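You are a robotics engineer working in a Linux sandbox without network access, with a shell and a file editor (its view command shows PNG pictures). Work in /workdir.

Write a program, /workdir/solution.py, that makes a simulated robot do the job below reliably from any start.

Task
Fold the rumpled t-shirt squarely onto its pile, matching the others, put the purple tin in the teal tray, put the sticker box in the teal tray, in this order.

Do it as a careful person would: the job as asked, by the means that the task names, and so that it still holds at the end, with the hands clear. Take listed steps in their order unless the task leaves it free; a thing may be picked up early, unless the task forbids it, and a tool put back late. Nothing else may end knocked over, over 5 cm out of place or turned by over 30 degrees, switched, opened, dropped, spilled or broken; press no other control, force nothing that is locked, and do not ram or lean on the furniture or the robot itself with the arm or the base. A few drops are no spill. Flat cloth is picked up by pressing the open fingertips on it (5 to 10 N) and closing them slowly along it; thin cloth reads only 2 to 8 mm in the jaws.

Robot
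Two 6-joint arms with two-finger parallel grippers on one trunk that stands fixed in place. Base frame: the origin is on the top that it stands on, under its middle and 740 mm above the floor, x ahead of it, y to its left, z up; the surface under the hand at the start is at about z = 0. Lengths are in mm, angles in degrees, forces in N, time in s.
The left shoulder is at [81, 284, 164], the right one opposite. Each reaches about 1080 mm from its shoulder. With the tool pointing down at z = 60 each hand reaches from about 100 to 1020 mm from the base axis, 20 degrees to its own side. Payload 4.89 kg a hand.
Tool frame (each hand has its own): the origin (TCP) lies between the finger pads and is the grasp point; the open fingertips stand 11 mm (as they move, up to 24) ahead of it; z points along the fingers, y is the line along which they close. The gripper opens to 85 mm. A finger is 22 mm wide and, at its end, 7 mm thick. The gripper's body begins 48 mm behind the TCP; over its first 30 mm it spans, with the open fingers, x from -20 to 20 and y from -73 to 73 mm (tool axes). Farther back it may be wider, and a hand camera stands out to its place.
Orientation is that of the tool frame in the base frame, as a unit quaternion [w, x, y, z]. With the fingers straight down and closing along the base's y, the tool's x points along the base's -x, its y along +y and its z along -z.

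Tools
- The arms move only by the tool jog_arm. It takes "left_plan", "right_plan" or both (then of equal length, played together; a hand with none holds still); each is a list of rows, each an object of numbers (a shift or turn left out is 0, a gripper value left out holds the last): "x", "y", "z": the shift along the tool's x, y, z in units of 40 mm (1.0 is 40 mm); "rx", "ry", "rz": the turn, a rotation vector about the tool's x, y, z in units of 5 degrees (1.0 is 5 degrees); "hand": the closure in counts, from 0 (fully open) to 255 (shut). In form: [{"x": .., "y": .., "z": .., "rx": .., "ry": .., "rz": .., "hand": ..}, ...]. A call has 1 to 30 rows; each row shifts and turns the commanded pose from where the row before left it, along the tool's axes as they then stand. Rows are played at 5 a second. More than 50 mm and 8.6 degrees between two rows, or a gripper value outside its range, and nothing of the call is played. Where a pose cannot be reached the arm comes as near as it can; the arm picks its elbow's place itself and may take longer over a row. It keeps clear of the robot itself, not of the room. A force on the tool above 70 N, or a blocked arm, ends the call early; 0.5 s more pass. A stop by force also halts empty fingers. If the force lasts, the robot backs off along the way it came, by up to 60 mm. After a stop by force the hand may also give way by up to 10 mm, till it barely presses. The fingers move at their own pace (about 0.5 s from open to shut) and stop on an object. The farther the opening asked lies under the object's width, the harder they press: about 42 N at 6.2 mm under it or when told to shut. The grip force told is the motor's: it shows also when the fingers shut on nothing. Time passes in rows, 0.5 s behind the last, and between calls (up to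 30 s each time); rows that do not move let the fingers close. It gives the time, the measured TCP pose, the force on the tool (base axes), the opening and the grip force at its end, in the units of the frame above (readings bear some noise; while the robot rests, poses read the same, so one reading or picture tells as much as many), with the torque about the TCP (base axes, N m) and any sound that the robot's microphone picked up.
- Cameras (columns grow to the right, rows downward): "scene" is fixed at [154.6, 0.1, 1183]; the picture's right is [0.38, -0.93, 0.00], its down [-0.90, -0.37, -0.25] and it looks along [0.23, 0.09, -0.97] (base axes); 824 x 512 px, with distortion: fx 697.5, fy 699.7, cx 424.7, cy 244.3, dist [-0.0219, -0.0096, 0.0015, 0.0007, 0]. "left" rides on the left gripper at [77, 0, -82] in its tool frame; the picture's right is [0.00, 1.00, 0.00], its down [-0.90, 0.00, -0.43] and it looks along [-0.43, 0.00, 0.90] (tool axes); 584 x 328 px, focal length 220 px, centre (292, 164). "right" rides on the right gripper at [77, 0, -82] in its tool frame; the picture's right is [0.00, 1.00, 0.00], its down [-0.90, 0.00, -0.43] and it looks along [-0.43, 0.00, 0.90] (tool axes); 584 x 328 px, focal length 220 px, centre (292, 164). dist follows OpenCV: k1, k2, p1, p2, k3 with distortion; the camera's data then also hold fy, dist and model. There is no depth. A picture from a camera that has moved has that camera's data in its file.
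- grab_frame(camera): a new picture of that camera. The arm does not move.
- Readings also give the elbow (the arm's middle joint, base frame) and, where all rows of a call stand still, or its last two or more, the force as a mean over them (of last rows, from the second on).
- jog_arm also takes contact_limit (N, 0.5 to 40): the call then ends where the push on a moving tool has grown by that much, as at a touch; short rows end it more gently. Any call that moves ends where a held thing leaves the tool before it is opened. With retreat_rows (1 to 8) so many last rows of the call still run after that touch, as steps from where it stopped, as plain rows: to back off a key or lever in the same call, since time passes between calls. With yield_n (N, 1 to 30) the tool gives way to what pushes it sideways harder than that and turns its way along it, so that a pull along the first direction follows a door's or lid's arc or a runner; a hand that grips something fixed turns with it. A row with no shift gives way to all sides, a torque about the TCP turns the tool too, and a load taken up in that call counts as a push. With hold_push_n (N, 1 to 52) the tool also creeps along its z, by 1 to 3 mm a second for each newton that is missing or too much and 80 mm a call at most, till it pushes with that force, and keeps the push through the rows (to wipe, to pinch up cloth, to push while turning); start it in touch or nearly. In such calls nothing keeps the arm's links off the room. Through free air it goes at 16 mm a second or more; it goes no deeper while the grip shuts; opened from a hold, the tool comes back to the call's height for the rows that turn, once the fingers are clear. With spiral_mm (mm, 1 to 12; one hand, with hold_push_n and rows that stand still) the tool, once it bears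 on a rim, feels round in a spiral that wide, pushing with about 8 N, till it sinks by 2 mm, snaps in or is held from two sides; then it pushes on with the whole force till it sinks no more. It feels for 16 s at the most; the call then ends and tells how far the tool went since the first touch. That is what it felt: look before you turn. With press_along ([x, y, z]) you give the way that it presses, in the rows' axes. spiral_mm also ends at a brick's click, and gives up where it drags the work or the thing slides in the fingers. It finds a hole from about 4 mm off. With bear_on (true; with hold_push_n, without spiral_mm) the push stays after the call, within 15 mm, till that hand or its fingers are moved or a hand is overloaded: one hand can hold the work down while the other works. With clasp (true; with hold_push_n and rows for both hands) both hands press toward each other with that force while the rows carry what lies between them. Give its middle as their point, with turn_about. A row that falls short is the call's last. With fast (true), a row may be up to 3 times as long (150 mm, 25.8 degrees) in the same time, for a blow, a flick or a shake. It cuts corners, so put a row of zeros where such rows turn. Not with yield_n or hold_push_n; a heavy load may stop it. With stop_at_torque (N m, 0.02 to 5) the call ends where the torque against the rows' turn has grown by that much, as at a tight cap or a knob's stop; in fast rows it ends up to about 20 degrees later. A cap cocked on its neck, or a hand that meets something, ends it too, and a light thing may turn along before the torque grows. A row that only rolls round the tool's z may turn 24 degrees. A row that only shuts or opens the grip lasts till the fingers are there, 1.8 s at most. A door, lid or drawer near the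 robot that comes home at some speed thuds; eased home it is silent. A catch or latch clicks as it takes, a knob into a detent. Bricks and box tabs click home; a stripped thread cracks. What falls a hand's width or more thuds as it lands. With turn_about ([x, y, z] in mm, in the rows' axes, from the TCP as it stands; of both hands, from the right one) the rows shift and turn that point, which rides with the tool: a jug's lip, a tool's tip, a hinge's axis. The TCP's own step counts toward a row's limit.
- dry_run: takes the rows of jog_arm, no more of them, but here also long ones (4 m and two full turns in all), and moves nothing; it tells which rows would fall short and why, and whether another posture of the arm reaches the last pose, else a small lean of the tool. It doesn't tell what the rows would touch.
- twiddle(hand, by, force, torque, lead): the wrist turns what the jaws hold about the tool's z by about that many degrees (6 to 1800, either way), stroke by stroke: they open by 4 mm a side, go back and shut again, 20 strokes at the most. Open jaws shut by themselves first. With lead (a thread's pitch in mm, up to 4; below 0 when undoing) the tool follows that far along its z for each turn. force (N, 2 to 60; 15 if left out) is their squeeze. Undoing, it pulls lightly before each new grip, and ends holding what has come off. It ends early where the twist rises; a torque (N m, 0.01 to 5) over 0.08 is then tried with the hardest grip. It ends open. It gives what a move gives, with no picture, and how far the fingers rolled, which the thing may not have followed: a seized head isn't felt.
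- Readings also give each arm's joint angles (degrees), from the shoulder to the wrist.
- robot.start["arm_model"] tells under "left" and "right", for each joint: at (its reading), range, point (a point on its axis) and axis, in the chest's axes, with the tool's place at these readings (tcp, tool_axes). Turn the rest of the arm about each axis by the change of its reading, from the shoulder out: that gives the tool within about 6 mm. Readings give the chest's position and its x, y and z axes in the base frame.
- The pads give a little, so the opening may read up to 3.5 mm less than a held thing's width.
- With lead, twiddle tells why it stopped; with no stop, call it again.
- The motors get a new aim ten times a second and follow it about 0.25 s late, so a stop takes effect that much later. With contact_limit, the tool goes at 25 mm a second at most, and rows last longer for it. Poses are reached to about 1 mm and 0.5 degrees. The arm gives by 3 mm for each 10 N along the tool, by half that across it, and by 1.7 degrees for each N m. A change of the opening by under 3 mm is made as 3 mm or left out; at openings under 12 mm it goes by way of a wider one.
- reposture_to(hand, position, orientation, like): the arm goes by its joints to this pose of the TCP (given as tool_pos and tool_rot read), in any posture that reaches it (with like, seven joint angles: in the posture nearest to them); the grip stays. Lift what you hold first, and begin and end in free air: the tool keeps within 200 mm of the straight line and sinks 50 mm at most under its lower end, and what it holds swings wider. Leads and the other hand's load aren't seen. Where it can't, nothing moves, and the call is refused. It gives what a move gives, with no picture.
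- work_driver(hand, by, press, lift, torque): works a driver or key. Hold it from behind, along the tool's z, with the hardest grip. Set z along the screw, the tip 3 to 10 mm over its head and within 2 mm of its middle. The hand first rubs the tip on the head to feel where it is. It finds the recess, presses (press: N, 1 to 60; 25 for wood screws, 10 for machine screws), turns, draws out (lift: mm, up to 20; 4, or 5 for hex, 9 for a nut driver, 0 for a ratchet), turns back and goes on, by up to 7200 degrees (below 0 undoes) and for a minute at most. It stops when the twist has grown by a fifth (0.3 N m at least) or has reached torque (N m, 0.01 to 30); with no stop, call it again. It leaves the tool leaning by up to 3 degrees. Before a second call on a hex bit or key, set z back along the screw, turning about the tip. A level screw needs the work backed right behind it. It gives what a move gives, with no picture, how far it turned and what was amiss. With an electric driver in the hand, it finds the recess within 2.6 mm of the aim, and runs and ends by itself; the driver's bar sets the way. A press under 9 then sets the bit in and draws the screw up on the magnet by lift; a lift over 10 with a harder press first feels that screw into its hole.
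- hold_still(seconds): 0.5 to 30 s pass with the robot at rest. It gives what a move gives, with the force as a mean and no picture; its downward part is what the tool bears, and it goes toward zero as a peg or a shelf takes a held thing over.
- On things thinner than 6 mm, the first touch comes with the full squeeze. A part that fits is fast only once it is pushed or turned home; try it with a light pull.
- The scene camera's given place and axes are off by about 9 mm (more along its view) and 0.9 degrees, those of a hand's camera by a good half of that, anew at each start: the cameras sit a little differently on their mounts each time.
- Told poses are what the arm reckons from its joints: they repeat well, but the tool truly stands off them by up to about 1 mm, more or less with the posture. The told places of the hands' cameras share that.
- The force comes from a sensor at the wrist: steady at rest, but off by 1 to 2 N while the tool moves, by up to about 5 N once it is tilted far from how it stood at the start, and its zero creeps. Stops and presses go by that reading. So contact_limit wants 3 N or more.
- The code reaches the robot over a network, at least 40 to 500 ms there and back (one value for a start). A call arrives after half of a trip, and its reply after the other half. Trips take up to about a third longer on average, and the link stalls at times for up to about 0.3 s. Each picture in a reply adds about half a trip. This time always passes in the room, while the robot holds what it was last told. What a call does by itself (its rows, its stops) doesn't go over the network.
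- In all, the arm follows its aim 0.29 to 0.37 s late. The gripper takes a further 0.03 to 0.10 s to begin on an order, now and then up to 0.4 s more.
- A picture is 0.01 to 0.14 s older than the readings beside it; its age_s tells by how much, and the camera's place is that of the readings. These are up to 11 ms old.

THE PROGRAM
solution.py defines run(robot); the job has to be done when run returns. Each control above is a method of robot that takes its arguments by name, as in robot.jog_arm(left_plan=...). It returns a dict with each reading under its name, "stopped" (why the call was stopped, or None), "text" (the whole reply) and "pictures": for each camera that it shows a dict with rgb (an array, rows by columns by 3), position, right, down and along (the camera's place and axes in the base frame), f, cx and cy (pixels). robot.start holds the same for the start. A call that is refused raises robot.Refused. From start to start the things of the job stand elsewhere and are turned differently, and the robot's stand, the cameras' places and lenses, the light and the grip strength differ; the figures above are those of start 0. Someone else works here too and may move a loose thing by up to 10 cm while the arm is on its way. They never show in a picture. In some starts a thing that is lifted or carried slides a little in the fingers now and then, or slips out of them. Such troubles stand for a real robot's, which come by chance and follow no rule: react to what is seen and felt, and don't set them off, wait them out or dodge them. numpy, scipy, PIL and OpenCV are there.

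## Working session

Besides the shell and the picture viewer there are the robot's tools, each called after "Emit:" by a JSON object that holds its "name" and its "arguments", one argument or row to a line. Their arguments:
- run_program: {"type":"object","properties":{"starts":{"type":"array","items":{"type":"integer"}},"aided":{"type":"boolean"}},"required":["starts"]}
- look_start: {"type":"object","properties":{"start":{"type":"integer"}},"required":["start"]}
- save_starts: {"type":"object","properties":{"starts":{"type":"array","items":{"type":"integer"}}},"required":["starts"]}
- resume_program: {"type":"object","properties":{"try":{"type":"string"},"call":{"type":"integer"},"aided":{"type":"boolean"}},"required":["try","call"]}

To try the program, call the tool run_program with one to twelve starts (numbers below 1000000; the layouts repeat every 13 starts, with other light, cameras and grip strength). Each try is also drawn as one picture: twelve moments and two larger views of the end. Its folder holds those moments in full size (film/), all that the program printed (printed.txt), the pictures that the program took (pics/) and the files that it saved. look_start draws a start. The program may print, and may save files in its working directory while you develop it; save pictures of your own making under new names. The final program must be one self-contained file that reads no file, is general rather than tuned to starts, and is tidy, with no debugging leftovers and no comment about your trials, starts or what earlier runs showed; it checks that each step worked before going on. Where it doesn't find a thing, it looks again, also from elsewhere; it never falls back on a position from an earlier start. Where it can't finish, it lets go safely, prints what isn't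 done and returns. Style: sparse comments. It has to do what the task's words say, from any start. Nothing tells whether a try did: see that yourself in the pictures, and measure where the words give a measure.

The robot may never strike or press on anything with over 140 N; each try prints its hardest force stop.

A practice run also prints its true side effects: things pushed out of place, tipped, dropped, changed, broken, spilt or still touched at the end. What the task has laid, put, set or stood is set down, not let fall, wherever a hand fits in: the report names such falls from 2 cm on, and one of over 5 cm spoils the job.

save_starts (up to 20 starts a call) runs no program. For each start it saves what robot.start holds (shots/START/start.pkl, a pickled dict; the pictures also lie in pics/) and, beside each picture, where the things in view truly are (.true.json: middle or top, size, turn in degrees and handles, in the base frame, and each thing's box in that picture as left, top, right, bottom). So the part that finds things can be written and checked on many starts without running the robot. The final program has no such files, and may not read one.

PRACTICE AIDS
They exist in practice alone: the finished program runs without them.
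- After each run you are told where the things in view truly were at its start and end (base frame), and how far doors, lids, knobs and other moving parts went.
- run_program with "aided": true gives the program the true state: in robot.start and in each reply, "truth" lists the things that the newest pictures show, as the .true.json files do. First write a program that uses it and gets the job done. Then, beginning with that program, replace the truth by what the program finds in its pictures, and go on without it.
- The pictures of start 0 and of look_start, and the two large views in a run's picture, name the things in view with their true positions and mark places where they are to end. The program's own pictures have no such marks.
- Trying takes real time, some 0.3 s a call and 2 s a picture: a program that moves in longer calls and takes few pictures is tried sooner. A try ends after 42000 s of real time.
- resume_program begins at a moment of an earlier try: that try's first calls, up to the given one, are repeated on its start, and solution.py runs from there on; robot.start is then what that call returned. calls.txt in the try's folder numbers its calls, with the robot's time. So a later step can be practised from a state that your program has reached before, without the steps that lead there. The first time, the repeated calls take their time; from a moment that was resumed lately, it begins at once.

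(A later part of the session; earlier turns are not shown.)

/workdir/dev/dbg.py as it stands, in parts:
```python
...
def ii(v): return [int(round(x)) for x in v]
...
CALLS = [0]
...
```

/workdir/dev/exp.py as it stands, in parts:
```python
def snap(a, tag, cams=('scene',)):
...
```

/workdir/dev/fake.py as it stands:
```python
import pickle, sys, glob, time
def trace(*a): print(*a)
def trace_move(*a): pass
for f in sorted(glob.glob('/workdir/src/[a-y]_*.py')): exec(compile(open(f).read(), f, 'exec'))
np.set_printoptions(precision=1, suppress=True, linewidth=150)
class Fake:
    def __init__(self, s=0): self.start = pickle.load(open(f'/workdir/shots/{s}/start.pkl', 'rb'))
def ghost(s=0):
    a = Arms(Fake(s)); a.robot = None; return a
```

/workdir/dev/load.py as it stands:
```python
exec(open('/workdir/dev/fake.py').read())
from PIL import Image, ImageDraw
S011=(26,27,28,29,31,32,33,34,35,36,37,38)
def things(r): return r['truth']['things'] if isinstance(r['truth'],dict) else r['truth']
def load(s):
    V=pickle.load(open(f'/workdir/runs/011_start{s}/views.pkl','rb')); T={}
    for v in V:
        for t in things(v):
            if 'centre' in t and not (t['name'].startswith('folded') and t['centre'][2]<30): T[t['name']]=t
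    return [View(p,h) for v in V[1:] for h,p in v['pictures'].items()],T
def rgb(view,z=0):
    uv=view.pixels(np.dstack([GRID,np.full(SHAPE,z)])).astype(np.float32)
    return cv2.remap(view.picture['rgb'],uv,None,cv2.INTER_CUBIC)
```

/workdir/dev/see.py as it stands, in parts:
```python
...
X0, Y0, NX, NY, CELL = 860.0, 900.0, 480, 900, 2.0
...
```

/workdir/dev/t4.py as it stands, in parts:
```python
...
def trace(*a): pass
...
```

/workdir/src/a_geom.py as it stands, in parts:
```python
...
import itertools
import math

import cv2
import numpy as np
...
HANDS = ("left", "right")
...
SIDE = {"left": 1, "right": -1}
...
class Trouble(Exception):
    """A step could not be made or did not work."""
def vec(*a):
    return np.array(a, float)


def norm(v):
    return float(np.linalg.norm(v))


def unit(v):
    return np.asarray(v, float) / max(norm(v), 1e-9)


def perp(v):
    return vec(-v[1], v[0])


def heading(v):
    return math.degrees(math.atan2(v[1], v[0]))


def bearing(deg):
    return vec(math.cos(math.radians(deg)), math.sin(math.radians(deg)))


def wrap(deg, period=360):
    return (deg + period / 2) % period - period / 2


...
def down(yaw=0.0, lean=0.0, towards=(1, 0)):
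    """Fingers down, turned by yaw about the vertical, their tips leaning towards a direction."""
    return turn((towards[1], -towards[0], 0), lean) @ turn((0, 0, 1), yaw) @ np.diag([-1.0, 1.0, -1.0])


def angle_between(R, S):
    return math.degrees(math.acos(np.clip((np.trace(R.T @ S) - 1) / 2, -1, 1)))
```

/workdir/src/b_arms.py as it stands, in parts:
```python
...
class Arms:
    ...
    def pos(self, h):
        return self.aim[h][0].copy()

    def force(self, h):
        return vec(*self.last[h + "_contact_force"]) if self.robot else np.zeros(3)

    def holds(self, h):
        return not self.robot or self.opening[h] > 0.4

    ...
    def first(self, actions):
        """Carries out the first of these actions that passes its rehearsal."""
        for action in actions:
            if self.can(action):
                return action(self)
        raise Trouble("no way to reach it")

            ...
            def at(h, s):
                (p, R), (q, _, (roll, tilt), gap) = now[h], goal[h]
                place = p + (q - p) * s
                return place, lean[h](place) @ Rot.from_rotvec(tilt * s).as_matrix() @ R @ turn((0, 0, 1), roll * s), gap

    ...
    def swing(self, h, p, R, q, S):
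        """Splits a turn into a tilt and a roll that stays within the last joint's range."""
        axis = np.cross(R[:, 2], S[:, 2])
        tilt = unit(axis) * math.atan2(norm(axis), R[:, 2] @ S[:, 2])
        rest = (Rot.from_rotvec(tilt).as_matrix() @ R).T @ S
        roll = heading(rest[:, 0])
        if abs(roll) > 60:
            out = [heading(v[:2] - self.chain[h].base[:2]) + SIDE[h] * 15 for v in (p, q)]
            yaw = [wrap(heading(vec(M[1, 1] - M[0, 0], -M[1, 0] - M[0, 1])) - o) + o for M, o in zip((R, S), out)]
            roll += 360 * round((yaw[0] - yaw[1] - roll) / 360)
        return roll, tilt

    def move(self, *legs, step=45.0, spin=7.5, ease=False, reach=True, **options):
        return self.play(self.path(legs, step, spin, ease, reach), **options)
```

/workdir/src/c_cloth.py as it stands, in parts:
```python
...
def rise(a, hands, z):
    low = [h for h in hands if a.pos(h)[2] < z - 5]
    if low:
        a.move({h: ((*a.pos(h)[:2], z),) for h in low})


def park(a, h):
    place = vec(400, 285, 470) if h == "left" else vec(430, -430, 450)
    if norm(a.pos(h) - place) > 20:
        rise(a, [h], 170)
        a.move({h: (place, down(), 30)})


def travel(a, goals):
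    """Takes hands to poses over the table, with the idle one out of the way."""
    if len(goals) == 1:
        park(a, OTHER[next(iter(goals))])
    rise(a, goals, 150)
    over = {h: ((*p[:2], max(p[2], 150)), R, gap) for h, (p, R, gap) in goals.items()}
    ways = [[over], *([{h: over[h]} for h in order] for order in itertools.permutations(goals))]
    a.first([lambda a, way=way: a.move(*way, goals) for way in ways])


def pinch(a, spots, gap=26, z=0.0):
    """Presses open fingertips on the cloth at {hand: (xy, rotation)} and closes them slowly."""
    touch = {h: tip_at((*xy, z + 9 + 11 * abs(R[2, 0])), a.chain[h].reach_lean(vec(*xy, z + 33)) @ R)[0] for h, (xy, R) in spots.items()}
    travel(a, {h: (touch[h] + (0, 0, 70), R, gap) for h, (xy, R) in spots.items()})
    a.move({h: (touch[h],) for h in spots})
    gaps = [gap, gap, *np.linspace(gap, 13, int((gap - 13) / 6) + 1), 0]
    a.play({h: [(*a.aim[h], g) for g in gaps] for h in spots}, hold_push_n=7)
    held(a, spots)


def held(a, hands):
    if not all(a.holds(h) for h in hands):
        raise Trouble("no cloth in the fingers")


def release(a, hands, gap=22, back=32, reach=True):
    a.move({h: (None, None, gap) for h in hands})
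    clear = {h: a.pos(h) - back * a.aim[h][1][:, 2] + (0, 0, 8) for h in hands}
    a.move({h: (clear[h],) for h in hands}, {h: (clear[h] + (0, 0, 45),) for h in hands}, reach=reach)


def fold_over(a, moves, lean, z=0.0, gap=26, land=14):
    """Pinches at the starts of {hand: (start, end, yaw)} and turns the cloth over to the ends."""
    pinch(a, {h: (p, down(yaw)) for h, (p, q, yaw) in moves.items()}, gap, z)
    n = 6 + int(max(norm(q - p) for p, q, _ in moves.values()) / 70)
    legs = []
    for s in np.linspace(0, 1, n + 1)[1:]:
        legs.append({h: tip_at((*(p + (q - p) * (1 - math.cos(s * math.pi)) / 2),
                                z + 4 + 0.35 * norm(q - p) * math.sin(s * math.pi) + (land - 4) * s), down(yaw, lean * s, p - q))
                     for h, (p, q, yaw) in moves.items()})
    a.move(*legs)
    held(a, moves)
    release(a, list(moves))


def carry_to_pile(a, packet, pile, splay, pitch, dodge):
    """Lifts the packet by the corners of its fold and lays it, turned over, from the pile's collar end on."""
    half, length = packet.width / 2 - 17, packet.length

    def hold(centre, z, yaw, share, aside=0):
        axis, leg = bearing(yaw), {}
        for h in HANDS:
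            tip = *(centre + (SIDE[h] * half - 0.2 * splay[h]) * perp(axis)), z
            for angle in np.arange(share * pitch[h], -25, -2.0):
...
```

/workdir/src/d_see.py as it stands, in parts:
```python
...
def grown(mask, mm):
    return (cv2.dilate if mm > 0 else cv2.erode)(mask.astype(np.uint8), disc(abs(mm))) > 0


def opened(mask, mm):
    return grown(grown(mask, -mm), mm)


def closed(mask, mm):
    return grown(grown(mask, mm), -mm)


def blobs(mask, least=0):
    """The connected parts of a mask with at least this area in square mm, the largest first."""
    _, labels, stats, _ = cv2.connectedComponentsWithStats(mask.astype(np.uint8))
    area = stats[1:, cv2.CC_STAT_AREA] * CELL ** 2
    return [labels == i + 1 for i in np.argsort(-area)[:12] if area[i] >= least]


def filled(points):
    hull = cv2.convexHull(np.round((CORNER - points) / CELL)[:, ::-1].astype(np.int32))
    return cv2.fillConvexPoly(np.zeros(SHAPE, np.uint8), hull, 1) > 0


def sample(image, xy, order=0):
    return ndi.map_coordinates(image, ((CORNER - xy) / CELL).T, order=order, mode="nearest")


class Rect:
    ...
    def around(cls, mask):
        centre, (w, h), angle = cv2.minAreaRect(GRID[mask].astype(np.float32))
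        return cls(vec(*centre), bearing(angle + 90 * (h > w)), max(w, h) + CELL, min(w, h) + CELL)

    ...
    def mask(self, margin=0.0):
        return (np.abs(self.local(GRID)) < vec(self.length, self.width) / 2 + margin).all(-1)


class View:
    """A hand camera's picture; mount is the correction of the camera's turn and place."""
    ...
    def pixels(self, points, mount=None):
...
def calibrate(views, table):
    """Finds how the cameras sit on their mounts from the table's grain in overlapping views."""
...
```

View /workdir/pics/v.png

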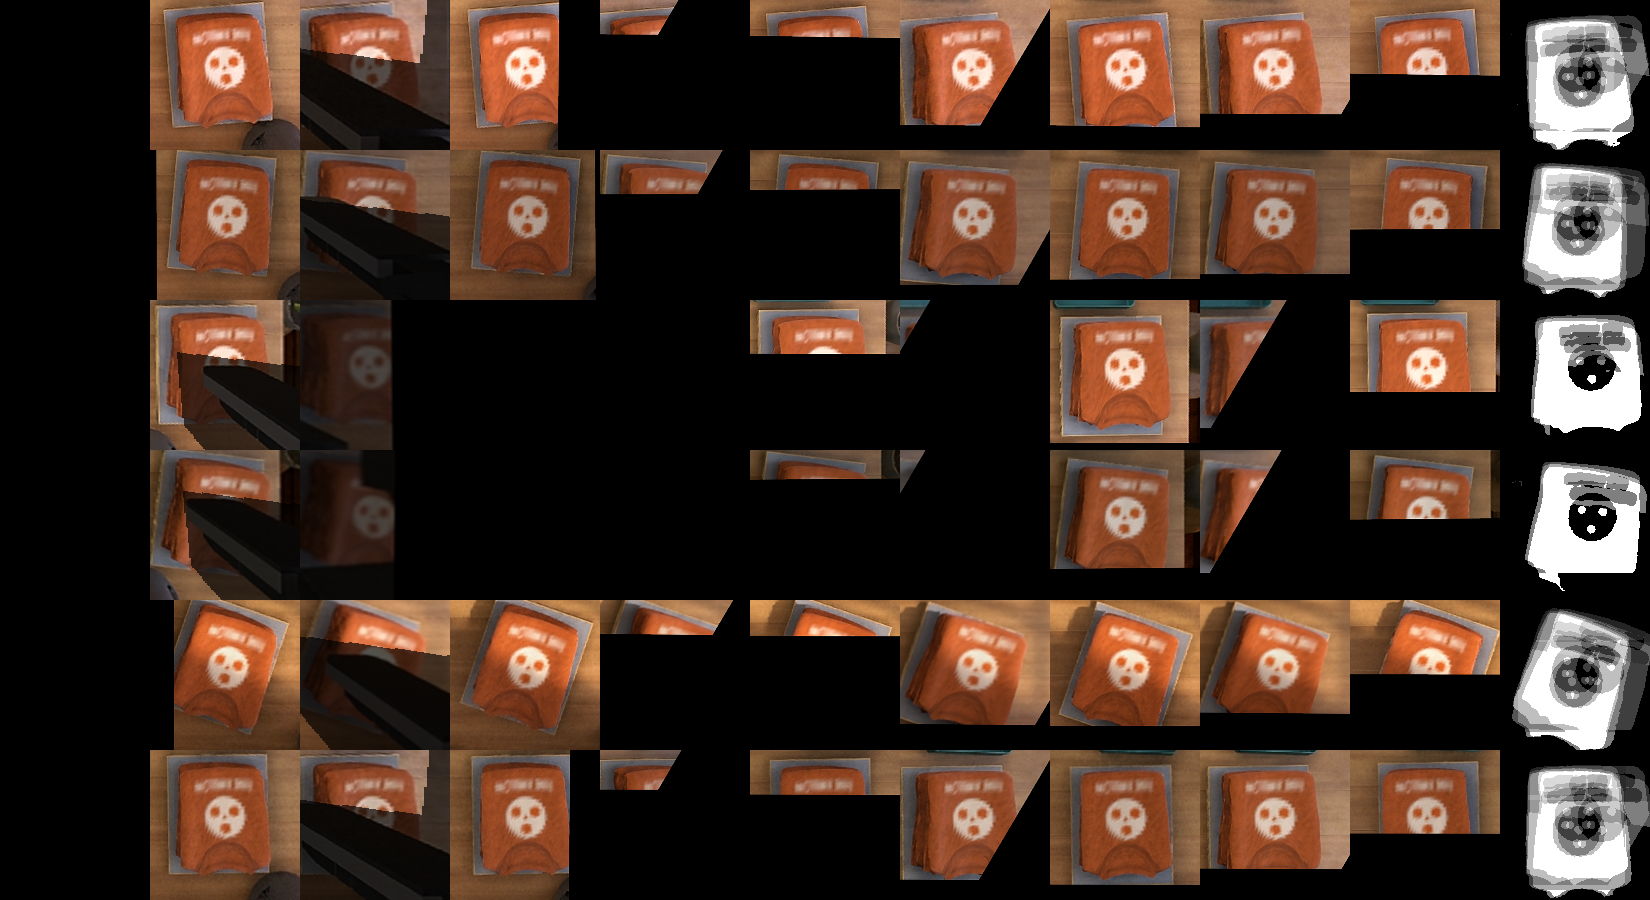

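```bash
cd /workdir; tail -n 32 runs/012_start10/solution.py; ls runs/012_start10 runs/008_start10 runs/007_start10 | tr '\n' ' '; tail -n 28 runs/008_start10/solution.py; tail -n 30 runs/007_start10/solution.py
```

```text
    return shirt_truth(r)
def view(a, tag, y=60, x=470, z=400):
    travel(a, {'right': ((x - 130, y, z), down(), 85)})
    return snap(a, tag, ('right',))
def folds(a):
    for side, hem, sl in ((1, vec(250, 220), vec(565, 240)), (-1, vec(246, -78), vec(565, -120))):
        def mirror(p):
            mid = 71 + (62 - 71) * (p[0] - 235) / 417
            return vec(p[0], 2 * (mid + side * 95) - p[1])
        order = ('right', 'left') if side > 0 else ('left', 'right')
        a.first([lambda a, f=f, lean=lean: fold_over(a, {f: (sl, mirror(sl), 0), OTHER[f]: (hem, mirror(hem), 0)}, lean) for lean in (45, 30) for f in order])
    if a.robot: view(a, 'b')
    p = {'left': vec(243, 148), 'right': vec(240, -6)}
    a.first([lambda a, lean=lean: fold_over(a, {h: (p[h], vec(628, p[h][1] - 6), -90 * SIDE[h]) for h in HANDS}, lean, z=3, land=22) for lean in (45, 35, 25)])
def carry(a, xf, yc):
    pinch(a, {'right': ((xf + 18, yc), 90)}, gap=44, z=10)
    L = 215
    a.move(*[{'right': tip_at((xf + 18 + L * (1 - math.cos(t)), yc, 8 + L * math.sin(t)), down(90))} for t in np.radians([20, 40, 60, 80])], {'right': ((xf + 200, yc, 360),)}, step=35)
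    if a.robot: snap(a, 'd', ('scene', 'left'))
    R = down(90, 45, (-1, 0))
    px, py = 266 - 114, -281
    a.move({'right': tip_at((300, py + 60, 330), R)}, {'right': tip_at((px - 5, py, 54 + 235), R)}, step=35, ease=True)
    if a.robot: snap(a, 'e', ('scene',))
    a.move({'right': tip_at((px + 40, py, 54 + 195), R)}, {'right': tip_at((px + 170, py, 54 + 60), R)}, {'right': tip_at((px + 229 - 12, py, 54 + 14), R)}, step=30)
    release(a, ['right'], 40)
    a.move({'right': ((420, -281, 330), down(0, 30, (-1, 0)), 85)})
def run(robot):
    a = Arms(Counted(robot))
    folds(a)
    t = view(a, 'c')
    carry(a, min(c[0] for c in t['corners']), 66)
    t = snap(a, 'f', ('scene', 'right'))
runs/007_start10: a_scene.pkl a_scene.png b_right.pkl b_right.png c0_right.pkl c0_right.png c1_right.pkl c1_right.png calls.txt film film.png log.txt pics printed.txt solution.py  runs/008_start10: a_scene.pkl a_scene.png b_right.pkl b_right.png c0_right.pkl c0_right.png c1_right.pkl c1_right.png calls.txt film film.png log.txt pics printed.txt solution.py  runs/012_start10: b_right.pkl b_right.png c_right.pkl c_right.png calls.txt d_left.pkl d_left.png d_scene.pkl d_scene.png e_scene.pkl e_scene.png f_right.pkl f_right.png f_scene.pkl f_scene.png film film.png log.txt pics printed.txt solution.py     pinch(a, {'left': ((304 + 10, 227 - 15), 90), 'right': ((322 + 10, -82 + 15), -90)}, gap=26)
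    a.move({'left': ((400, yc + 140, 250),), 'right': ((400, yc - 140, 250),)}, {'left': ((700, yc + 140, 500),), 'right': ((700, yc - 140, 500),)}, ease=True)
    for k in range(6):
        if a.force('right')[1] - a.force('left')[1] > 3: break
        a.move({'left': (a.aim['left'][0] + vec(0, 3, 0),), 'right': (a.aim['right'][0] - vec(0, 3, 0),)})
    snap(a, 'a')
    Y = {h: a.aim[h][0][1] for h in HANDS}
    a.move(*[{h: ((x, Y[h], z),) for h in HANDS} for x, z in ((740, 480), (660, 410), (330, 70), (250, 34))])
    release(a, HANDS, 26)
    t = view(a, 'b')
    c = np.array(t['own_corners'])[:, :2]
    hem = sorted(c[:2], key=lambda p: p[1]); sl = sorted(c[2:], key=lambda p: p[1])
    mid = (hem[0] + hem[1]) / 2
    v = unit(hem[1] - hem[0]); u = vec(v[1], -v[0])
    for side, i in ((1, 1), (-1, 0)):
        p = {'right': hem[i] + 16 * u - side * 8 * v, 'left': sl[i] - 40 * u - side * 28 * v}
        pinch(a, {h: (p[h], 0) for h in HANDS}, gap=26)
        legs = []
        for ang in np.radians(np.linspace(0, 180, 9)[1:]):
            leg = {}
            for h in HANDS:
                r = side * (p[h] - mid) @ v - 90 - 14
                q = p[h] - side * v * r * (1 - math.cos(ang))
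                leg[h] = tipat((*q, 4 + 0.7 * r * math.sin(ang) + 10 * ang / math.pi), down(0, 45 * ang / math.pi, side * v))
            legs.append(leg)
        a.move(*legs)
        release(a, HANDS)
        t = view(a, f'c{i}')
    a = Arms(robot)
    yc = 60
    pinch(a, {'left': ((612, -122), 0), 'right': ((338, -62), 0)})
    a.move({'left': ((612, -140, 200),), 'right': ((338, -100, 150),)}, {'left': ((590, -170, 520),), 'right': ((300, -170, 450),)}, ease=True)
    for k in range(6):
        a.move({'left': (a.aim['left'][0] + vec(4, 0, 0),), 'right': (a.aim['right'][0] - vec(6, 0, 0),)})
        if a.force('right')[0] - a.force('left')[0] > 2: break
    snap(a, 'a')
    xl, xr = a.aim['left'][0][0], a.aim['right'][0][0]
    a.move({'left': ((xl, -190, 480),), 'right': ((xr, -190, 410),)}, {'left': ((xl, yc + 150, 100),), 'right': ((xr, yc + 120, 45),)}, {'left': ((xl, yc + 230, 32),), 'right': ((xr, yc + 140, 32),)}, ease=True)
    a.move({h: (None, None, 36) for h in HANDS}, {h: ((*a.aim[h][0][:2], 150),) for h in HANDS})
    t = view(a, 'b')
    c = np.array(t['own_corners'])[:, :2]
    hem = sorted(c[:2], key=lambda p: p[1]); sl = sorted(c[2:], key=lambda p: p[1])
    mid = (hem[0] + hem[1]) / 2
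    v = unit(hem[1] - hem[0]); u = vec(v[1], -v[0])
    for side, i in ((1, 1), (-1, 0)):
        p = {'right': hem[i] + 16 * u - side * 16 * v, 'left': sl[i] - 25 * u - side * 25 * v}
        pinch(a, {h: (p[h], 0) for h in HANDS})
        legs = []
        for ang in np.radians(np.linspace(0, 180, 9)[1:]):
            leg = {}
            for h in HANDS:
                r = side * (p[h] - mid) @ v - 90 - 8
                q = p[h] - side * v * r * (1 - math.cos(ang))
                leg[h] = ((*q, 30 + 0.7 * r * math.sin(ang) + 8 * ang / math.pi),)
            legs.append(leg)
        a.move(*legs)
        a.move({h: (None, None, 36) for h in HANDS}, {h: ((*a.aim[h][0][:2], 150),) for h in HANDS})
        t = view(a, f'c{i}')
```

```bash
cd /workdir; python3 - <<'EOF'
import re
s=open('src/c_cloth.py').read()
old=s[s.index('def travel('):s.index('def pinch(')]
new='''def travel(a, goals):
    """Takes hands to poses over the table, with the idle one out of the way."""
    rise(a, HANDS, 150)
    over = {h: ((*p[:2], max(p[2], 150)), R, gap) for h, (p, R, gap) in goals.items()}
    idle = [h for h in HANDS if h not in goals]
    ways = [[over]] if idle else [[over], *([{h: over[h]} for h in order] for order in (HANDS, HANDS[::-1]))]

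    def go(a, parked, way):
        for h in parked:
            park(a, h)
        a.move(*way, goals)

    a.first([partial(go, parked=parked, way=way) for parked in (idle, HANDS, HANDS[::-1]) for way in ways])


'''
s=s.replace(old,new)
s=s.replace("    if a.robot: snap(a, 'e', ('scene',))\n","")
old=s[s.index('def fold_over('):s.index('def carry_to_pile(')]
lay='''def lay_down(a, start, end, height, span=0.0, turned=False):
    """Lifts the held cloth till it hangs, draws it taut between two hands and trails it out from start to end."""
    hands, way = [h for h in HANDS if a.opening[h] < 20], unit(end - start)
    line = (a.pos(hands[0]) - a.pos(hands[-1]))[:2]
    before, yaw = heading(line), {h: yaw_of(a.aim[h][1]) for h in hands}
    after = 90 if abs(way[0]) > 0.7 else wrap(heading(way) + 90 - before, 180) + before
    swing = wrap(after - before + 180 * turned) if span else 0
    apart, centre = max(norm(line) - 20, 0), (a.pos(hands[0]) + a.pos(hands[-1]))[:2] / 2

    def hold(xy, z, share=1.0):
        return {h: ((*(xy + SIDE[h] * apart / 2 * bearing(before + share * swing)), z), down(yaw[h] + share * swing)) for h in hands}

    steps = np.linspace(0, 1, 2 + int(abs(swing) / 20))[1:]
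    a.move(hold(centre, 0.6 * height, 0), *[hold(centre + (start - centre) * s, height * min(0.8 + s, 1), s) for s in steps])
    slack = {h: a.force(h) for h in hands}
    while apart < span and (a.force("right") - slack["right"] - a.force("left") + slack["left"])[:2] @ bearing(before + swing) < 3.5:
        apart += 9 if a.robot else 45
        a.move(hold(start, height))
    held(a, hands)
    a.move(hold(start, height - 20), hold(start + 70 * way, height - 90), hold(end - 80 * way, 70), hold(end, 34))
    held(a, hands)
    release(a, hands, 30)


'''
s=s.replace(old,lay+old)
open('src/c_cloth.py','w').write(s)
s=open('src/a_geom.py').read()
s=s.replace("import math\n","import math\nfrom functools import partial\n")
s=s.replace("def angle_between(","def yaw_of(R):\n    return heading(vec(R[1, 1] - R[0, 0], -R[1, 0] - R[0, 1]))\n\n\ndef angle_between(")
open('src/a_geom.py','w').write(s)
s=open('src/b_arms.py').read()
s=s.replace("wrap(heading(vec(M[1, 1] - M[0, 0], -M[1, 0] - M[0, 1])) - o)","wrap(yaw_of(M) - o)")
open('src/b_arms.py','w').write(s)
EOF
cat > src/e_scene.py <<'EOF'
def shares(views, z=0.0):
    """For each colour, the share of the views that show it at each place."""
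    tops = [view.top(z) for view in views]
    seen = sum(top.seen.astype(np.float32) for top in tops)
    return {name: sum(top.has[name] / np.maximum(seen, 1) for top in tops) for name in TINTS}, seen > 0


def find_table(views):
    bare = blobs(opened(shares(views)[0]["table"] > 0.5, 8))[0]
    x, y = GRID[..., 0], GRID[..., 1]
    far = np.median(np.where(bare, x, 0).max(0)[np.abs(y[0]) < 300])
    rows = (x[:, 0] > far - 300) & (x[:, 0] < far - 20)
    left, right = np.median(np.where(bare, y, 0).max(1)[rows]), np.median(np.where(bare, y, 0).min(1)[rows])
    return (x > 0) & (x < far - 3) & (y < left - 3) & (y > right + 3)


def print_height(views, points):
    """The height at which the views agree best about the print on the cloth."""
    def spread(z):
        where = np.c_[points, np.full(len(points), z)]
        return np.std([ndi.map_coordinates(view.tint[..., 0], view.pixels(where).T[::-1], order=1) for view in views], 0).mean()

    return min(np.arange(10.0, 130, 2), key=spread)


def pile_outline(views, near, z):
    cloth = (shares(views, z)[0]["cloth"] > 0.6) & near
    return opened(ndi.binary_fill_holes(closed(cloth, 6)), 6)


class Scene:
    """What stands where on the table."""

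    def __init__(self, a):
        self.a, self.mounts = a, dict.fromkeys(HANDS, np.zeros(6))
        views = []
        for shift in (0, -60, -120):
            for x, y, z, yaw in ((520, 250, 430, 90), (500, 240, 430, 0), (290, 250, 480, 0), (520, 200, 430, -90)):
                views += self.look({h: (vec(x, SIDE[h] * y + shift, z), down(SIDE[h] * yaw), 85) for h in HANDS})
            if self.survey(views):
                return
        raise Trouble("the pile was not found")

    def look(self, poses):
        travel(self.a, poses)
        return [View(self.a.robot.grab_frame(camera=h)["pictures"][h], h, self.mounts[h]) for h in poses]

    def look_at_pile(self, centre):
        return [self.look({"right": (vec(*(centre + (155, side)), 340), down(0, 30, (-1, 0)), 85)})[0] for side in (-70, 70)]

    def survey(self, views):
        self.table = find_table(views)
        for _ in range(2):
            self.mounts = calibrate(views, self.table)
            for view in views:
                view.mount = self.mounts[view.hand]
        share, seen = shares(views)
        cloths = [filled(GRID[part]) for part in blobs(closed(opened((share["cloth"] > 0.4) & self.table, 6), 8), 12000)]
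        board = [(share["grey"] > 0.4)[grown(part, 16) & ~part].mean() for part in cloths]
        if max(board, default=0) < 0.15:
            return False
        patch = cloths.pop(int(np.argmax(board)))
        things = self.table & seen & opened(share["table"] < 0.3, 6) & (GRID[..., 0] > 135)
        for part in cloths:
            things &= ~grown(part, 30)
        self.heights = 25.0 * things
        for part in blobs(things & ~grown(patch, 60) & (share["grey"] > 0.4), 20000):
            self.heights[filled(GRID[part])] = 92
        self.a.height = lambda xy: sample(self.heights, xy)
        self.seen_at = {name: GRID[part].mean(0) for name in ("purple tin", "sticker box", "teal tray")
                        for part in blobs(opened((share[name] > 0.4) & self.table, 4), 500)[:1]}
        self.plan_room(GRID[patch].mean(0)[1])
        return self.find_pile(patch)

    def plan_room(self, beside):
        """Finds the free lane beside the pile, and the line in it on which the shirt is folded."""
        x, y = GRID[:, 0, 0], GRID[0, :, 1]
        self.far = GRID[self.table][:, 0].max()
        free = (self.table & (self.heights == 0))[(x > 150) & (x < self.far - 40)].all(0)
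        lanes, count = ndi.label(free)
        lane = y[lanes == 1 + np.argmax([(lanes == i + 1).sum() for i in range(count)])]
        self.right, self.left = lane.min(), lane.max()
        self.middle = float(np.clip(0, self.right + 185, self.left - 195))

    def find_pile(self, patch):
        """The pile's top becomes a rectangle whose axis runs from the collar to the fold."""
        views = self.look_at_pile(GRID[patch].mean(0))
        top = print_height(views, GRID[grown(patch, -30)])
        parts = blobs(pile_outline(views, grown(patch, 45) & self.table, top - 8), 25000)
        if not parts:
            return False
        self.pile = Rect.around(parts[0])
        mark = grown(parts[0], -15) & (shares(views, top)[0]["cloth"] < 0.4)
        if not mark.any():
            return False
        self.pile.axis, self.pile.top = self.pile.axis * np.sign(self.pile.local(GRID[mark])[:, 0].mean()), top
        self.heights[self.pile.mask(5)] = top
        keep("pile", views)
        return True

    def shirt(self):
        """Looks at the free lane with both hands, from further places where the shirt isn't wholly seen."""
        room, views = self.table & ~self.pile.mask(18), []
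        for x, y in ((450, self.middle), (330, self.middle - 120), (570, self.middle + 40), (450, self.middle - 280)):
            views += self.look({h: (vec(x, min(y, 120) + SIDE[h] * 160, 440), down(-90 * SIDE[h]), 85) for h in HANDS})
            share, seen = shares(views)
            cloth = (share["cloth"] > 0.6) & room
            for part in blobs(closed(opened(cloth, 4), 5), 5000)[:1]:
                if seen[grown(part, 10)].all():
                    keep("shirt", views)
                    return Shirt(part, share["grey"] > 0.6)
        return None
EOF
cat > src/f_shirt.py <<'EOF'
class Shirt:
    """The shirt's outline on the table."""

    def __init__(self, cloth, pale):
        hull = filled(GRID[cloth])
        self.mask = blobs(ndi.binary_fill_holes(closed(cloth | opened(pale & hull, 4), 4)))[0]
        self.printed = (grown(self.mask, -4) & pale).sum() * CELL ** 2
        self.points = GRID[self.mask]
        self.centre, self.area = self.points.mean(0), len(self.points) * CELL ** 2
        line = max(cv2.findContours(self.mask.astype(np.uint8), cv2.RETR_EXTERNAL, cv2.CHAIN_APPROX_NONE)[0], key=len)
        self.outline = CORNER - CELL * line[:, 0, ::-1]
        self.corners = CORNER - CELL * cv2.approxPolyDP(cv2.convexHull(line), 2.0, True)[:, 0, ::-1]

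    def covers(self, origin, u, v, us, vs):
        points = origin + np.array(list(itertools.product(us, vs))) @ np.array([u, v])
        return sample(self.mask.astype(np.uint8), points).mean()

    def tip(self, way, near=None):
        points = self.outline if near is None else self.outline[np.linalg.norm(self.outline - near, axis=1) < 45]
        reach = points @ unit(way)
        return points[reach > reach.max() - 1.5].mean(0)

    def inside(self, tip, depth=19):
        """A place to pinch, a little way in from a point of the outline."""
        near = self.points[np.linalg.norm(self.points - tip, axis=1) < 45]
        return tip + depth * unit(near.mean(0) - tip)

    def end_near(self, place):
        """The shirt's end next to where a hand let go of it."""
        nearest = self.outline[np.argmin(np.linalg.norm(self.outline - place, axis=1))]
        return self.tip(place - self.centre, nearest)

    def hem(self):
        """The two ends of a straight edge as long as the hem, with square corners; the body lies to the right of their line."""
        best, found = 1.76, None
        for p, q in itertools.permutations(self.corners, 2):
            size, u = norm(q - p), unit(q - p)
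            v = -perp(u)
            if 260 < size < 345 and (self.centre - p) @ v > 0:
                along, deep = np.linspace(20, size - 20, 15), np.linspace(25, 140, 8)
                free = 1 - max(self.covers(p, u, v, along, (-24,)), *(self.covers(p, u, v, (x,), deep) for x in (-32, size + 32)))
                score = min(self.covers(p, u, v, half, deep) for half in (along[:3], along, along[-3:])) + free - abs(size - 318) / 1000
                if score > best:
                    best, found = score, (self.tip(-u - v, p), self.tip(u - v, q))
        return found

    def square_corner(self, away_from):
        """A corner with two long straight edges, well away from the given places."""
        found = []
        for p in self.corners:
            i = np.argmin(np.linalg.norm(self.outline - p, axis=1))
            edges = [np.roll(self.outline, -i, 0)[::way][1:] - p for way in (1, -1)]
            edges = [edge[:np.argmax(np.linalg.norm(edge, axis=1) > 115) + 1] for edge in edges]
            u, v = unit(edges[0][-1]), unit(edges[1][-1])
            bent = max(np.abs(edges[0] @ perp(u)).max(), np.abs(edges[1] @ perp(v)).max())
            if abs(u @ v) < 0.4 and bent < 11 and min(norm(p - q) for q in away_from) > 150:
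                found.append((bent + 20 * abs(u @ v), self.tip(-u - v, p)))
        return min(found, key=lambda f: f[0])[1] if found else None

    def spread(self, hem):
        """The body's frame, from the middle of the hem to that of the neck, where the shirt lies flat."""
        foot, axis = (hem[0] + hem[1]) / 2, -perp(unit(hem[1] - hem[0]))
        body = Rect(foot, axis, 0, norm(hem[1] - hem[0]))
        local = body.local(self.points)
        body.length = local[np.abs(local[:, 1]) < 100, 0].max()
        top = local[(local[:, 0] > body.length - 24) & (np.abs(local[:, 1]) < 130), 1]
        neck = (top.max() + top.min()) / 2
        body.axis = unit(body.at(body.length, neck) - foot)
        full = self.covers(foot, body.axis, perp(body.axis), np.linspace(15, body.length - 60, 30), np.linspace(-140, 140, 20))
        sleeves = min(local[:, 1].max(), -local[:, 1].min())
        trace("spread", ii(foot), round(heading(body.axis), 1), "L", round(body.length), "W", round(body.width), "neck", round(neck), "full", round(full, 3), "sleeves", round(sleeves), "area", self.area)
        return body if body.length > 405 and body.width > 295 and abs(neck) < 30 and full > 0.98 and sleeves > 175 else None
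EOF
```

```text
(no output)
```

```bash
cd /workdir; python3 - <<'EOF'
s=open('src/c_cloth.py').read()
old=s[s.index('def lay_down('):s.index('def fold_over(')]
lay='''def trail(a, hands, start, end, height, swing=0.0, span=0.0):
    """Lifts the held cloth till it hangs, draws it taut between two hands and trails it out from start to end."""
    first, last, way = a.pos(hands[0])[:2], a.pos(hands[-1])[:2], unit(end - start)
    centre, apart, before = (first + last) / 2, max(norm(first - last) - 20, 0), heading(first - last)
    yaw = {h: yaw_of(a.aim[h][1]) for h in hands}

    def hold(xy, z, share=1.0):
        return {h: ((*(xy + SIDE[h] * apart / 2 * bearing(before + share * swing)), z), down(yaw[h] + share * swing)) for h in hands}

    def pull():
        return (a.force("right") - a.force("left"))[:2] @ bearing(before + swing)

    steps = np.linspace(0, 1, 2 + int(abs(swing) / 20))[1:]
    a.move(hold(centre, 0.6 * height, 0), *[hold(centre + (start - centre) * s, height * min(0.8 + s, 1), s) for s in steps])
    slack = pull()
    while apart < span and pull() - slack < 3.5:
        apart = apart + 9 if a.robot else span
        a.move(hold(start, height))
    held(a, hands)
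    a.move(hold(start, height - 20), hold(start + 70 * way, height - 90), hold(end - 80 * way, 70), hold(end, 34))
    held(a, hands)
    release(a, hands, 30)


def lay_by_two(a, grips, start, end, height, span):
    """Pinches at {hand: xy} and trails the cloth out square to the way; returns where each hand let go."""
    before, way = heading(grips["left"] - grips["right"]), end - start
    swing = wrap(90 - before) if abs(way[0]) > abs(way[1]) else wrap(-before, 180)
    natural = {h: heading(p - a.chain[h].base[:2]) + 15 * SIDE[h] - swing / 2 for h, p in grips.items()}
    pinch(a, {h: (p, down(natural[h] + wrap(before - natural[h], 180))) for h, p in grips.items()})
    trail(a, HANDS, start, end, height, swing, span)
    return {h: a.pos(h)[:2] for h in HANDS}


'''
s=s.replace(old,lay)
open('src/c_cloth.py','w').write(s)
EOF
cat > src/g_unfold.py <<'EOF'
def both_ways(p, q):
    """The two ways to give two places to the hands, the uncrossed one first."""
    return sorted([dict(left=p, right=q), dict(left=q, right=p)], key=lambda grips: grips["right"][1] - grips["left"][1])


def hands_for(p):
    return HANDS if p[1] > 0 else HANDS[::-1]


def ways_across(scene, height, overshoots):
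    for overshoot in overshoots:
        for way in (-1, 1) if scene.middle >= 0 else (1, -1):
            end = np.clip(scene.middle + way * overshoot, scene.right + 50, scene.left - 50)
            for run in (height, height - 70):
                start = np.clip(end - way * run, scene.right + 25, scene.left - 25)
                if abs(end - start) > 240:
                    yield vec(420, start), vec(420, end)


def lane_centre(scene):
    return float(np.clip(0, scene.right + 220, scene.left - 220))


def drag_heap(scene, shirt):
    """Takes the heap by its topmost fold and draws it out towards the robot."""
    def drag(a, h):
        travel(a, {h: (vec(*shirt.centre, 190), down(), 50)})
        for z in (75, 55, 38):
            a.move({h: ((*shirt.centre, z), None, 50)})
            a.move({h: (None, None, 0)})
            if a.holds(h):
                return trail(a, [h], vec(580, lane_centre(scene)), vec(280, lane_centre(scene)), 320)
        raise Trouble("no cloth in the fingers")

    scene.a.first([partial(drag, h=h) for h in hands_for(shirt.centre)])


def drag_by(scene, grip):
    """Hangs the shirt from one place and trails it out, so that its lowest point lies farthest."""
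    start, end = vec(640, lane_centre(scene)), vec(165, lane_centre(scene))

    def drag(a, h):
        pinch(a, {h: (grip, down())}, z=scene.a.height(grip[None])[0])
        trail(a, [h], start, end, 560)

    scene.a.first([partial(drag, h=h) for h in hands_for(grip)])
    return end


def lay_pair(scene, shirt, trusted, other, ways, height, span):
    """Lays the shirt out by two of its ends; returns where these now lie."""
    p, q = shirt.inside(trusted), shirt.inside(other)

    def lay(a, grips, way):
        left = lay_by_two(a, grips, *way, height, max(span, norm(p - q)))
        return [left[h] for h in sorted(HANDS, key=lambda h: grips[h] is q)]

    return scene.a.first([partial(lay, grips=grips, way=way) for way in ways for grips in both_ways(p, q)])


def lay_by_hem(scene, shirt, hem):
    """Lays the shirt face down with its hem towards the robot, or else sideways for a change of hands."""
    u = unit(hem[1] - hem[0])
    p, q = hem[0] + 15 * (u - perp(u)), hem[1] - 15 * (u + perp(u))
    grips = dict(left=p, right=q) if shirt.printed > 250 else dict(left=q, right=p)
    ways = [(grips, (vec(scene.far - back, scene.middle), vec(250, scene.middle))) for back in (0, 30)]
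    ways += [(grips, way) for way in ways_across(scene, 480, (110, 50)) for grips in both_ways(p, q)]
    left = scene.a.first([partial(lay_by_two, grips=grips, start=way[0], end=way[1], height=500, span=305) for grips, way in ways])
    return list(left.values())


def unfold(scene):
    """Works the shirt into lying flat and face down; returns it with the frame of its body."""
    a, stage, ends, pairs, hems = scene.a, "heap", [], 0, 0
    for attempt in range(24):
        try:
            shirt = scene.shirt()
            if shirt is None:
                fetch_from_pile(scene)
                stage = "heap"
                continue
            hem = shirt.hem()
            body = hem and shirt.spread(hem)
            corner = shirt.square_corner(ends) if stage == "laid" else None
            trace("STAGE", stage, "area", shirt.area, "printed", shirt.printed, "hem", hem and [ii(p) for p in hem], "corner", corner)
            if body and shirt.printed < 250 and abs(heading(body.axis)) < 12 and norm(body.centre - (240, scene.middle)) < 45:
                return shirt, body
            if hem and hems < 4:
                hems += 1
                stage, ends = "laid", lay_by_hem(scene, shirt, hem)
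            elif corner is not None and pairs < 2:
                pairs += 1
                ways = [(vec(scene.far - back, lane_centre(scene)), vec(230, lane_centre(scene))) for back in (30, 70)]
                ends = lay_pair(scene, shirt, corner, shirt.end_near(ends[0]), ways, 490, 345)
            elif stage == "hung":
                ways = list(ways_across(scene, 400, (170, 110)))
                stage, ends = "laid", lay_pair(scene, shirt, shirt.end_near(ends[0]), shirt.tip((1, 0)), ways, 400, 480)
            elif stage == "drawn":
                stage, ends = "hung", [drag_by(scene, shirt.inside(shirt.tip((1, 0))))]
            else:
                stage, pairs, hems = "drawn", 0, 0
                if shirt.area < 42000 and attempt % 3 != 2:
                    drag_heap(scene, shirt)
                else:
                    drag_by(scene, shirt.inside(shirt.tip(bearing(137 * attempt))))
        except Trouble as why:
            trace("TROUBLE", why)
            if let_go(scene):
                stage = "heap"
    raise Trouble("the shirt would not lie flat")


def fetch_from_pile(scene):
    raise Trouble("the shirt was not found")


def let_go(scene):
    """Sets down in the free lane whatever cloth is still held; tells whether there was any."""
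    a = scene.a
    hands = [h for h in HANDS if 0.4 < a.opening[h] < 18]
    if hands:
        centre = np.mean([a.pos(h) for h in hands], 0)
        lift = vec(0, 0, max(330 - centre[2], 0))
        ways = [[lift, vec(470, lane_centre(scene), 330) - centre, vec(400, lane_centre(scene), 40) - centre],
                [vec(0, 0, 45 + a.height(centre[None, :2])[0] - centre[2])], [np.zeros(3)]]

        def set_down(a, shifts):
            for h in HANDS:
                if h not in hands:
                    park(a, h)
            a.move(*[{h: (a.pos(h) + shift,) for h in hands} for shift in shifts])

        a.first([partial(set_down, shifts=shifts) for shifts in ways])
        release(a, hands, 40)
    rise(a, HANDS, 150)
    return bool(hands)
EOF
cat > src/h_fold.py <<'EOF'
def fold_side(scene, shirt, body, side):
    """Folds one side with its sleeve onto the back."""
    local = body.local(shirt.points) * (1, side)
    edge = local[local[:, 0] < 45, 1].max()
    sleeve = local[np.abs(local[:, 0] - body.length + 95) < 12, 1].max()
    starts = (local[local[:, 1] > edge - 35, 0].min() + 15, edge - 8), (body.length - 95, min(sleeve - 13, 182))
    moves = [(body.at(x, side * y), body.at(x, side * (scene.pile.width + 10 - y)), 0) for x, y in starts]
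    scene.a.first([partial(fold_over, moves=dict(zip(hands, moves)), lean=lean)
                   for lean in (45, 30, 15) for hands in (HANDS[::side], HANDS[::-side])])


def measure(scene, axis):
    """The shirt and the rectangle around it, with its length along the given axis."""
    shirt = scene.shirt()
    if shirt is None:
        raise Trouble("the shirt was not found")
    rect = Rect.around(shirt.mask)
    if abs(rect.axis @ axis) < 0.7:
        rect = Rect(rect.centre, perp(rect.axis), rect.width, rect.length)
    rect.axis = rect.axis * np.sign(rect.axis @ axis)
    trace("RECT", ii(rect.centre), round(heading(rect.axis), 1), round(rect.length), round(rect.width), round(shirt.area / rect.length / rect.width, 3))
    return shirt, rect


def fold_hem(scene, shirt, strip):
    """Folds the hem up towards the collar."""
    local, moves = strip.local(shirt.points), {}
    line = strip.length / 2 - scene.pile.length - 16
    for h in HANDS:
        y = SIDE[h] * ((local[local[:, 0] < 50 - strip.length / 2, 1] * SIDE[h]).max() - 14)
        x = local[np.abs(local[:, 1] - y) < 10, 0].min() + 9
        moves[h] = strip.at(x, y), strip.at(2 * line - x, y), heading(strip.axis) - 90 * SIDE[h]
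    scene.a.first([partial(fold_over, moves=moves, lean=lean, z=3, land=22) for lean in (45, 35, 25, 10)])


def fold(scene, shirt, body):
    """Folds the flat shirt to the pile's size and returns the packet's rectangle."""
    pile = scene.pile
    fold_side(scene, shirt, body, 1)
    shirt, _ = measure(scene, body.axis)
    fold_side(scene, shirt, body, -1)
    shirt, strip = measure(scene, body.axis)
    fold_hem(scene, shirt, strip)
    shirt, packet = measure(scene, body.axis)
    return packet


def stack(scene, packet):
    styles = [((20, 20), (45, 45), 0), ((26, 20), (60, 45), 7), ((33, 18), (75, 45), 14), ((36, 20), (80, 50), 18)]
    scene.a.first([partial(carry_to_pile, packet=packet, pile=scene.pile, splay=dict(zip(HANDS, splay)), pitch=dict(zip(HANDS, pitch)), dodge=dodge)
                   for splay, pitch, dodge in styles])
    keep("stacked", scene.look_at_pile(scene.pile.centre))
EOF
cat >> dev/dbg.py <<'EOF'
KEPT = [0]
def keep(tag, views):
    KEPT[0] += 1
    pickle.dump([(v.picture, v.hand, v.mount) for v in views], open(f'k{KEPT[0]:02d}_{tag}.pkl', 'wb'))
    trace('KEEP', KEPT[0], tag, 'call', CALLS[0])
EOF
cat >> dev/fake.py <<'EOF'
def keep(*a): pass
def ii(v): return [int(round(x)) for x in v]
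EOF
cat > dev/t11.py <<'EOF'
exec(open('/workdir/dev/load.py').read())
import sys
VERB=len(sys.argv)>2
LOGS=[]
def trace(*a):
    LOGS.append(' '.join(map(str,a)))
def scene_for(s):
    V,T=load(s); a=ghost(s%13)
    sc=Scene.__new__(Scene); sc.a=a
    m,table,sh,seen=pickle.load(open(f'/tmp/sv{s}.pkl','rb'))
    g=globals(); g['calibrate']=lambda v,t: m
    t=T['folded orange t-shirt']
    def fp(patch):
        sc.pile=Rect(vec(*t['centre'][:2]),bearing(t['yaw']-90),222,186,54); sc.heights[sc.pile.mask(5)]=54; return True
    sc.find_pile=fp; assert sc.survey(V[:8])
    return sc,T
def home(sc): travel(sc.a,{h:(vec(450,min(sc.middle,120)+SIDE[h]*160,440),down(-90*SIDE[h]),85) for h in HANDS})
TEMPLATE=[(435,57),(395,160),(340,225),(285,204),(290,157),(0,159)]
def synth(foot,ang,pts=None):
    pts=pts or TEMPLATE
    pts=pts+[(x,-y) for x,y in pts[::-1]]
    r=Rect(vec(*foot),bearing(ang),0,0); P=np.array([r.at(*p) for p in pts])
    m=cv2.fillPoly(np.zeros(SHAPE,np.uint8),[np.round((CORNER-P)/CELL)[:,::-1].astype(np.int32)],1)>0
    return Shirt(m,np.zeros(SHAPE,bool))
def attempt(sc,name,f):
    del LOGS[:]; t0=time.time(); keepst=(dict(sc.a.aim),dict(sc.a.joints),dict(sc.a.opening))
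    try: r=f(); home(sc); res='ok'
    except Trouble as e: res='FAIL '+str(e); r=None
    n=[l for l in LOGS if l.startswith('cannot')]
    print(f'   {name}: {res} ({len(n)} no, {time.time()-t0:.0f}s)', [ii(x) for x in r] if isinstance(r,list) else '', sorted(set(x[7:50] for x in n))[:6] if res!='ok' or VERB else '')
    sc.a.aim,sc.a.joints,sc.a.opening=keepst
if __name__=='__main__':
  for s in map(int,sys.argv[1].split(',')):
    sc,T=scene_for(s); M=sc.middle; C=lane_centre(sc)
    print(s,s%13,'lane',sc.right,sc.left,'middle',M,C,{k:ii(v) for k,v in sc.seen_at.items()})
    home(sc)
    from types import SimpleNamespace as NS
    attempt(sc,'pile view',lambda: [travel(sc.a,{"right": (vec(*(sc.pile.centre + (155, side)), 340), down(0, 30, (-1, 0)), 85)}) for side in (-70,70)] and None)
    attempt(sc,'heap',lambda: drag_heap(sc,NS(centre=vec(*T['orange t-shirt']['centre'][:2]))))
    attempt(sc,'tip',lambda: drag_by(sc,vec(560,C)))
    fake=NS(inside=lambda p:p)
    attempt(sc,'ends',lambda: lay_pair(sc,fake,vec(190,C),vec(620,C),list(ways_across(sc,400,(170,110))),400,480))
    for sg in (1,-1):
        ways = [(vec(sc.far - back, C), vec(230, C)) for back in (30, 70)]
        attempt(sc,f'side{sg}',lambda: lay_pair(sc,fake,vec(420,M+sg*100),vec(200,M-sg*150),ways,490,345))
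        for pr in (0,999):
            sh=synth((400,M+sg*165),-90*sg); sh.printed=pr
            attempt(sc,f'hem{sg},{pr}',lambda: lay_by_hem(sc,sh,sh.hem()))
    sh=synth((238,M),0); sh.printed=999
    attempt(sc,'hem wrong',lambda: lay_by_hem(sc,sh,sh.hem()))
    body=sh.spread(sh.hem())
    for sd in (1,-1): attempt(sc,f'fold{sd}',lambda: fold_side(sc,sh,body,sd))
    st=synth((238,M),0,[(435,57),(420,96),(0,96)])
    attempt(sc,'hemfold',lambda: fold_hem(sc,st,Rect(vec(238+217,M),vec(1,0),435,192)))
    sc.look_at_pile=lambda c:None
    attempt(sc,'stack',lambda: stack(sc,Rect(vec(238+435-117,M),vec(1,0),234,192)))
EOF
(python3 dev/t11.py 26 > /tmp/o1 2>&1 &  python3 dev/t11.py 35 > /tmp/o2 2>&1; wait); cat /tmp/o1 /tmp/o2
```

```text
26 0 lane -178.0 412.0 middle 7.0 42.0 {'purple tin': [600, -253], 'sticker box': [595, -360], 'teal tray': [483, -275]}
   pile view: ok (0 no, 0s)  
   heap: ok (0 no, 0s)  
   tip: ok (0 no, 0s)  
   ends: ok (0 no, 1s) [[180, -128], [660, -128]] 
   side1: ok (0 no, 1s) [[230, 214], [230, -130]] 
   hem1,0: ok (0 no, 1s) [[250, 160], [250, -146]] 
   hem1,999: ok (0 no, 0s) [[250, 160], [250, -146]] 
   side-1: ok (0 no, 0s) [[230, -130], [230, 214]] 
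   hem-1,0: ok (0 no, 0s) [[250, 160], [250, -146]] 
   hem-1,999: ok (0 no, 0s) [[250, 160], [250, -146]] 
   hem wrong: ok (42 no, 3s) [[572, 117], [268, 117]] 
   fold1: ok (0 no, 0s)  
   fold-1: ok (0 no, 0s)  
   hemfold: ok (0 no, 0s)  
   stack: ok (0 no, 0s)  
35 9 lane -40.0 408.0 middle 145.0 180.0 {'purple tin': [608, -188], 'sticker box': [601, -313], 'teal tray': [480, -173]}
   pile view: ok (0 no, 0s)  
   heap: ok (0 no, 0s)  
   tip: ok (0 no, 0s)  
   ends: ok (11 no, 1s) [[180, 10], [660, 10]] 
   side1: FAIL no way to reach it (22 no, 1s)  ['no way to reach it', 'the left hand cannot reach [230. 352.  34.]', 'too near the other arm at [200.  -5. 150.]', 'too near the other arm at [259.  80. 244.]', 'too near the other arm at [332. 145. 303.]', 'too near the other arm at [400. 285. 470.]']
   hem1,0: ok (20 no, 1s) [[268, 35], [572, 35]] 
   hem1,999: ok (0 no, 1s) [[250, 298], [250, -8]] 
   side-1: FAIL no way to reach it (40 no, 2s)  ['no way to reach it', "too near left arm's own links at [200. 295.", 'too near the other arm at [400. 285. 470.]', 'too near the other arm at [414. 121. 251.]', 'too near the other arm at [420.  45. 150.]', 'too near the other arm at [437. 181. 318.]']
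   hem-1,0: ok (0 no, 0s) [[250, 298], [250, -8]] 
   hem-1,999: ok (0 no, 0s) [[250, 298], [250, -8]] 
   hem wrong: ok (42 no, 3s) [[572, 255], [268, 255]] 
   fold1: ok (0 no, 0s)  
   fold-1: ok (2 no, 1s)  
   hemfold: FAIL the right hand cannot reach [654.  62. 150.] (1 no, 0s)  ['the right hand cannot reach [662.  62.  73.']
   stack: ok (0 no, 0s)  
```

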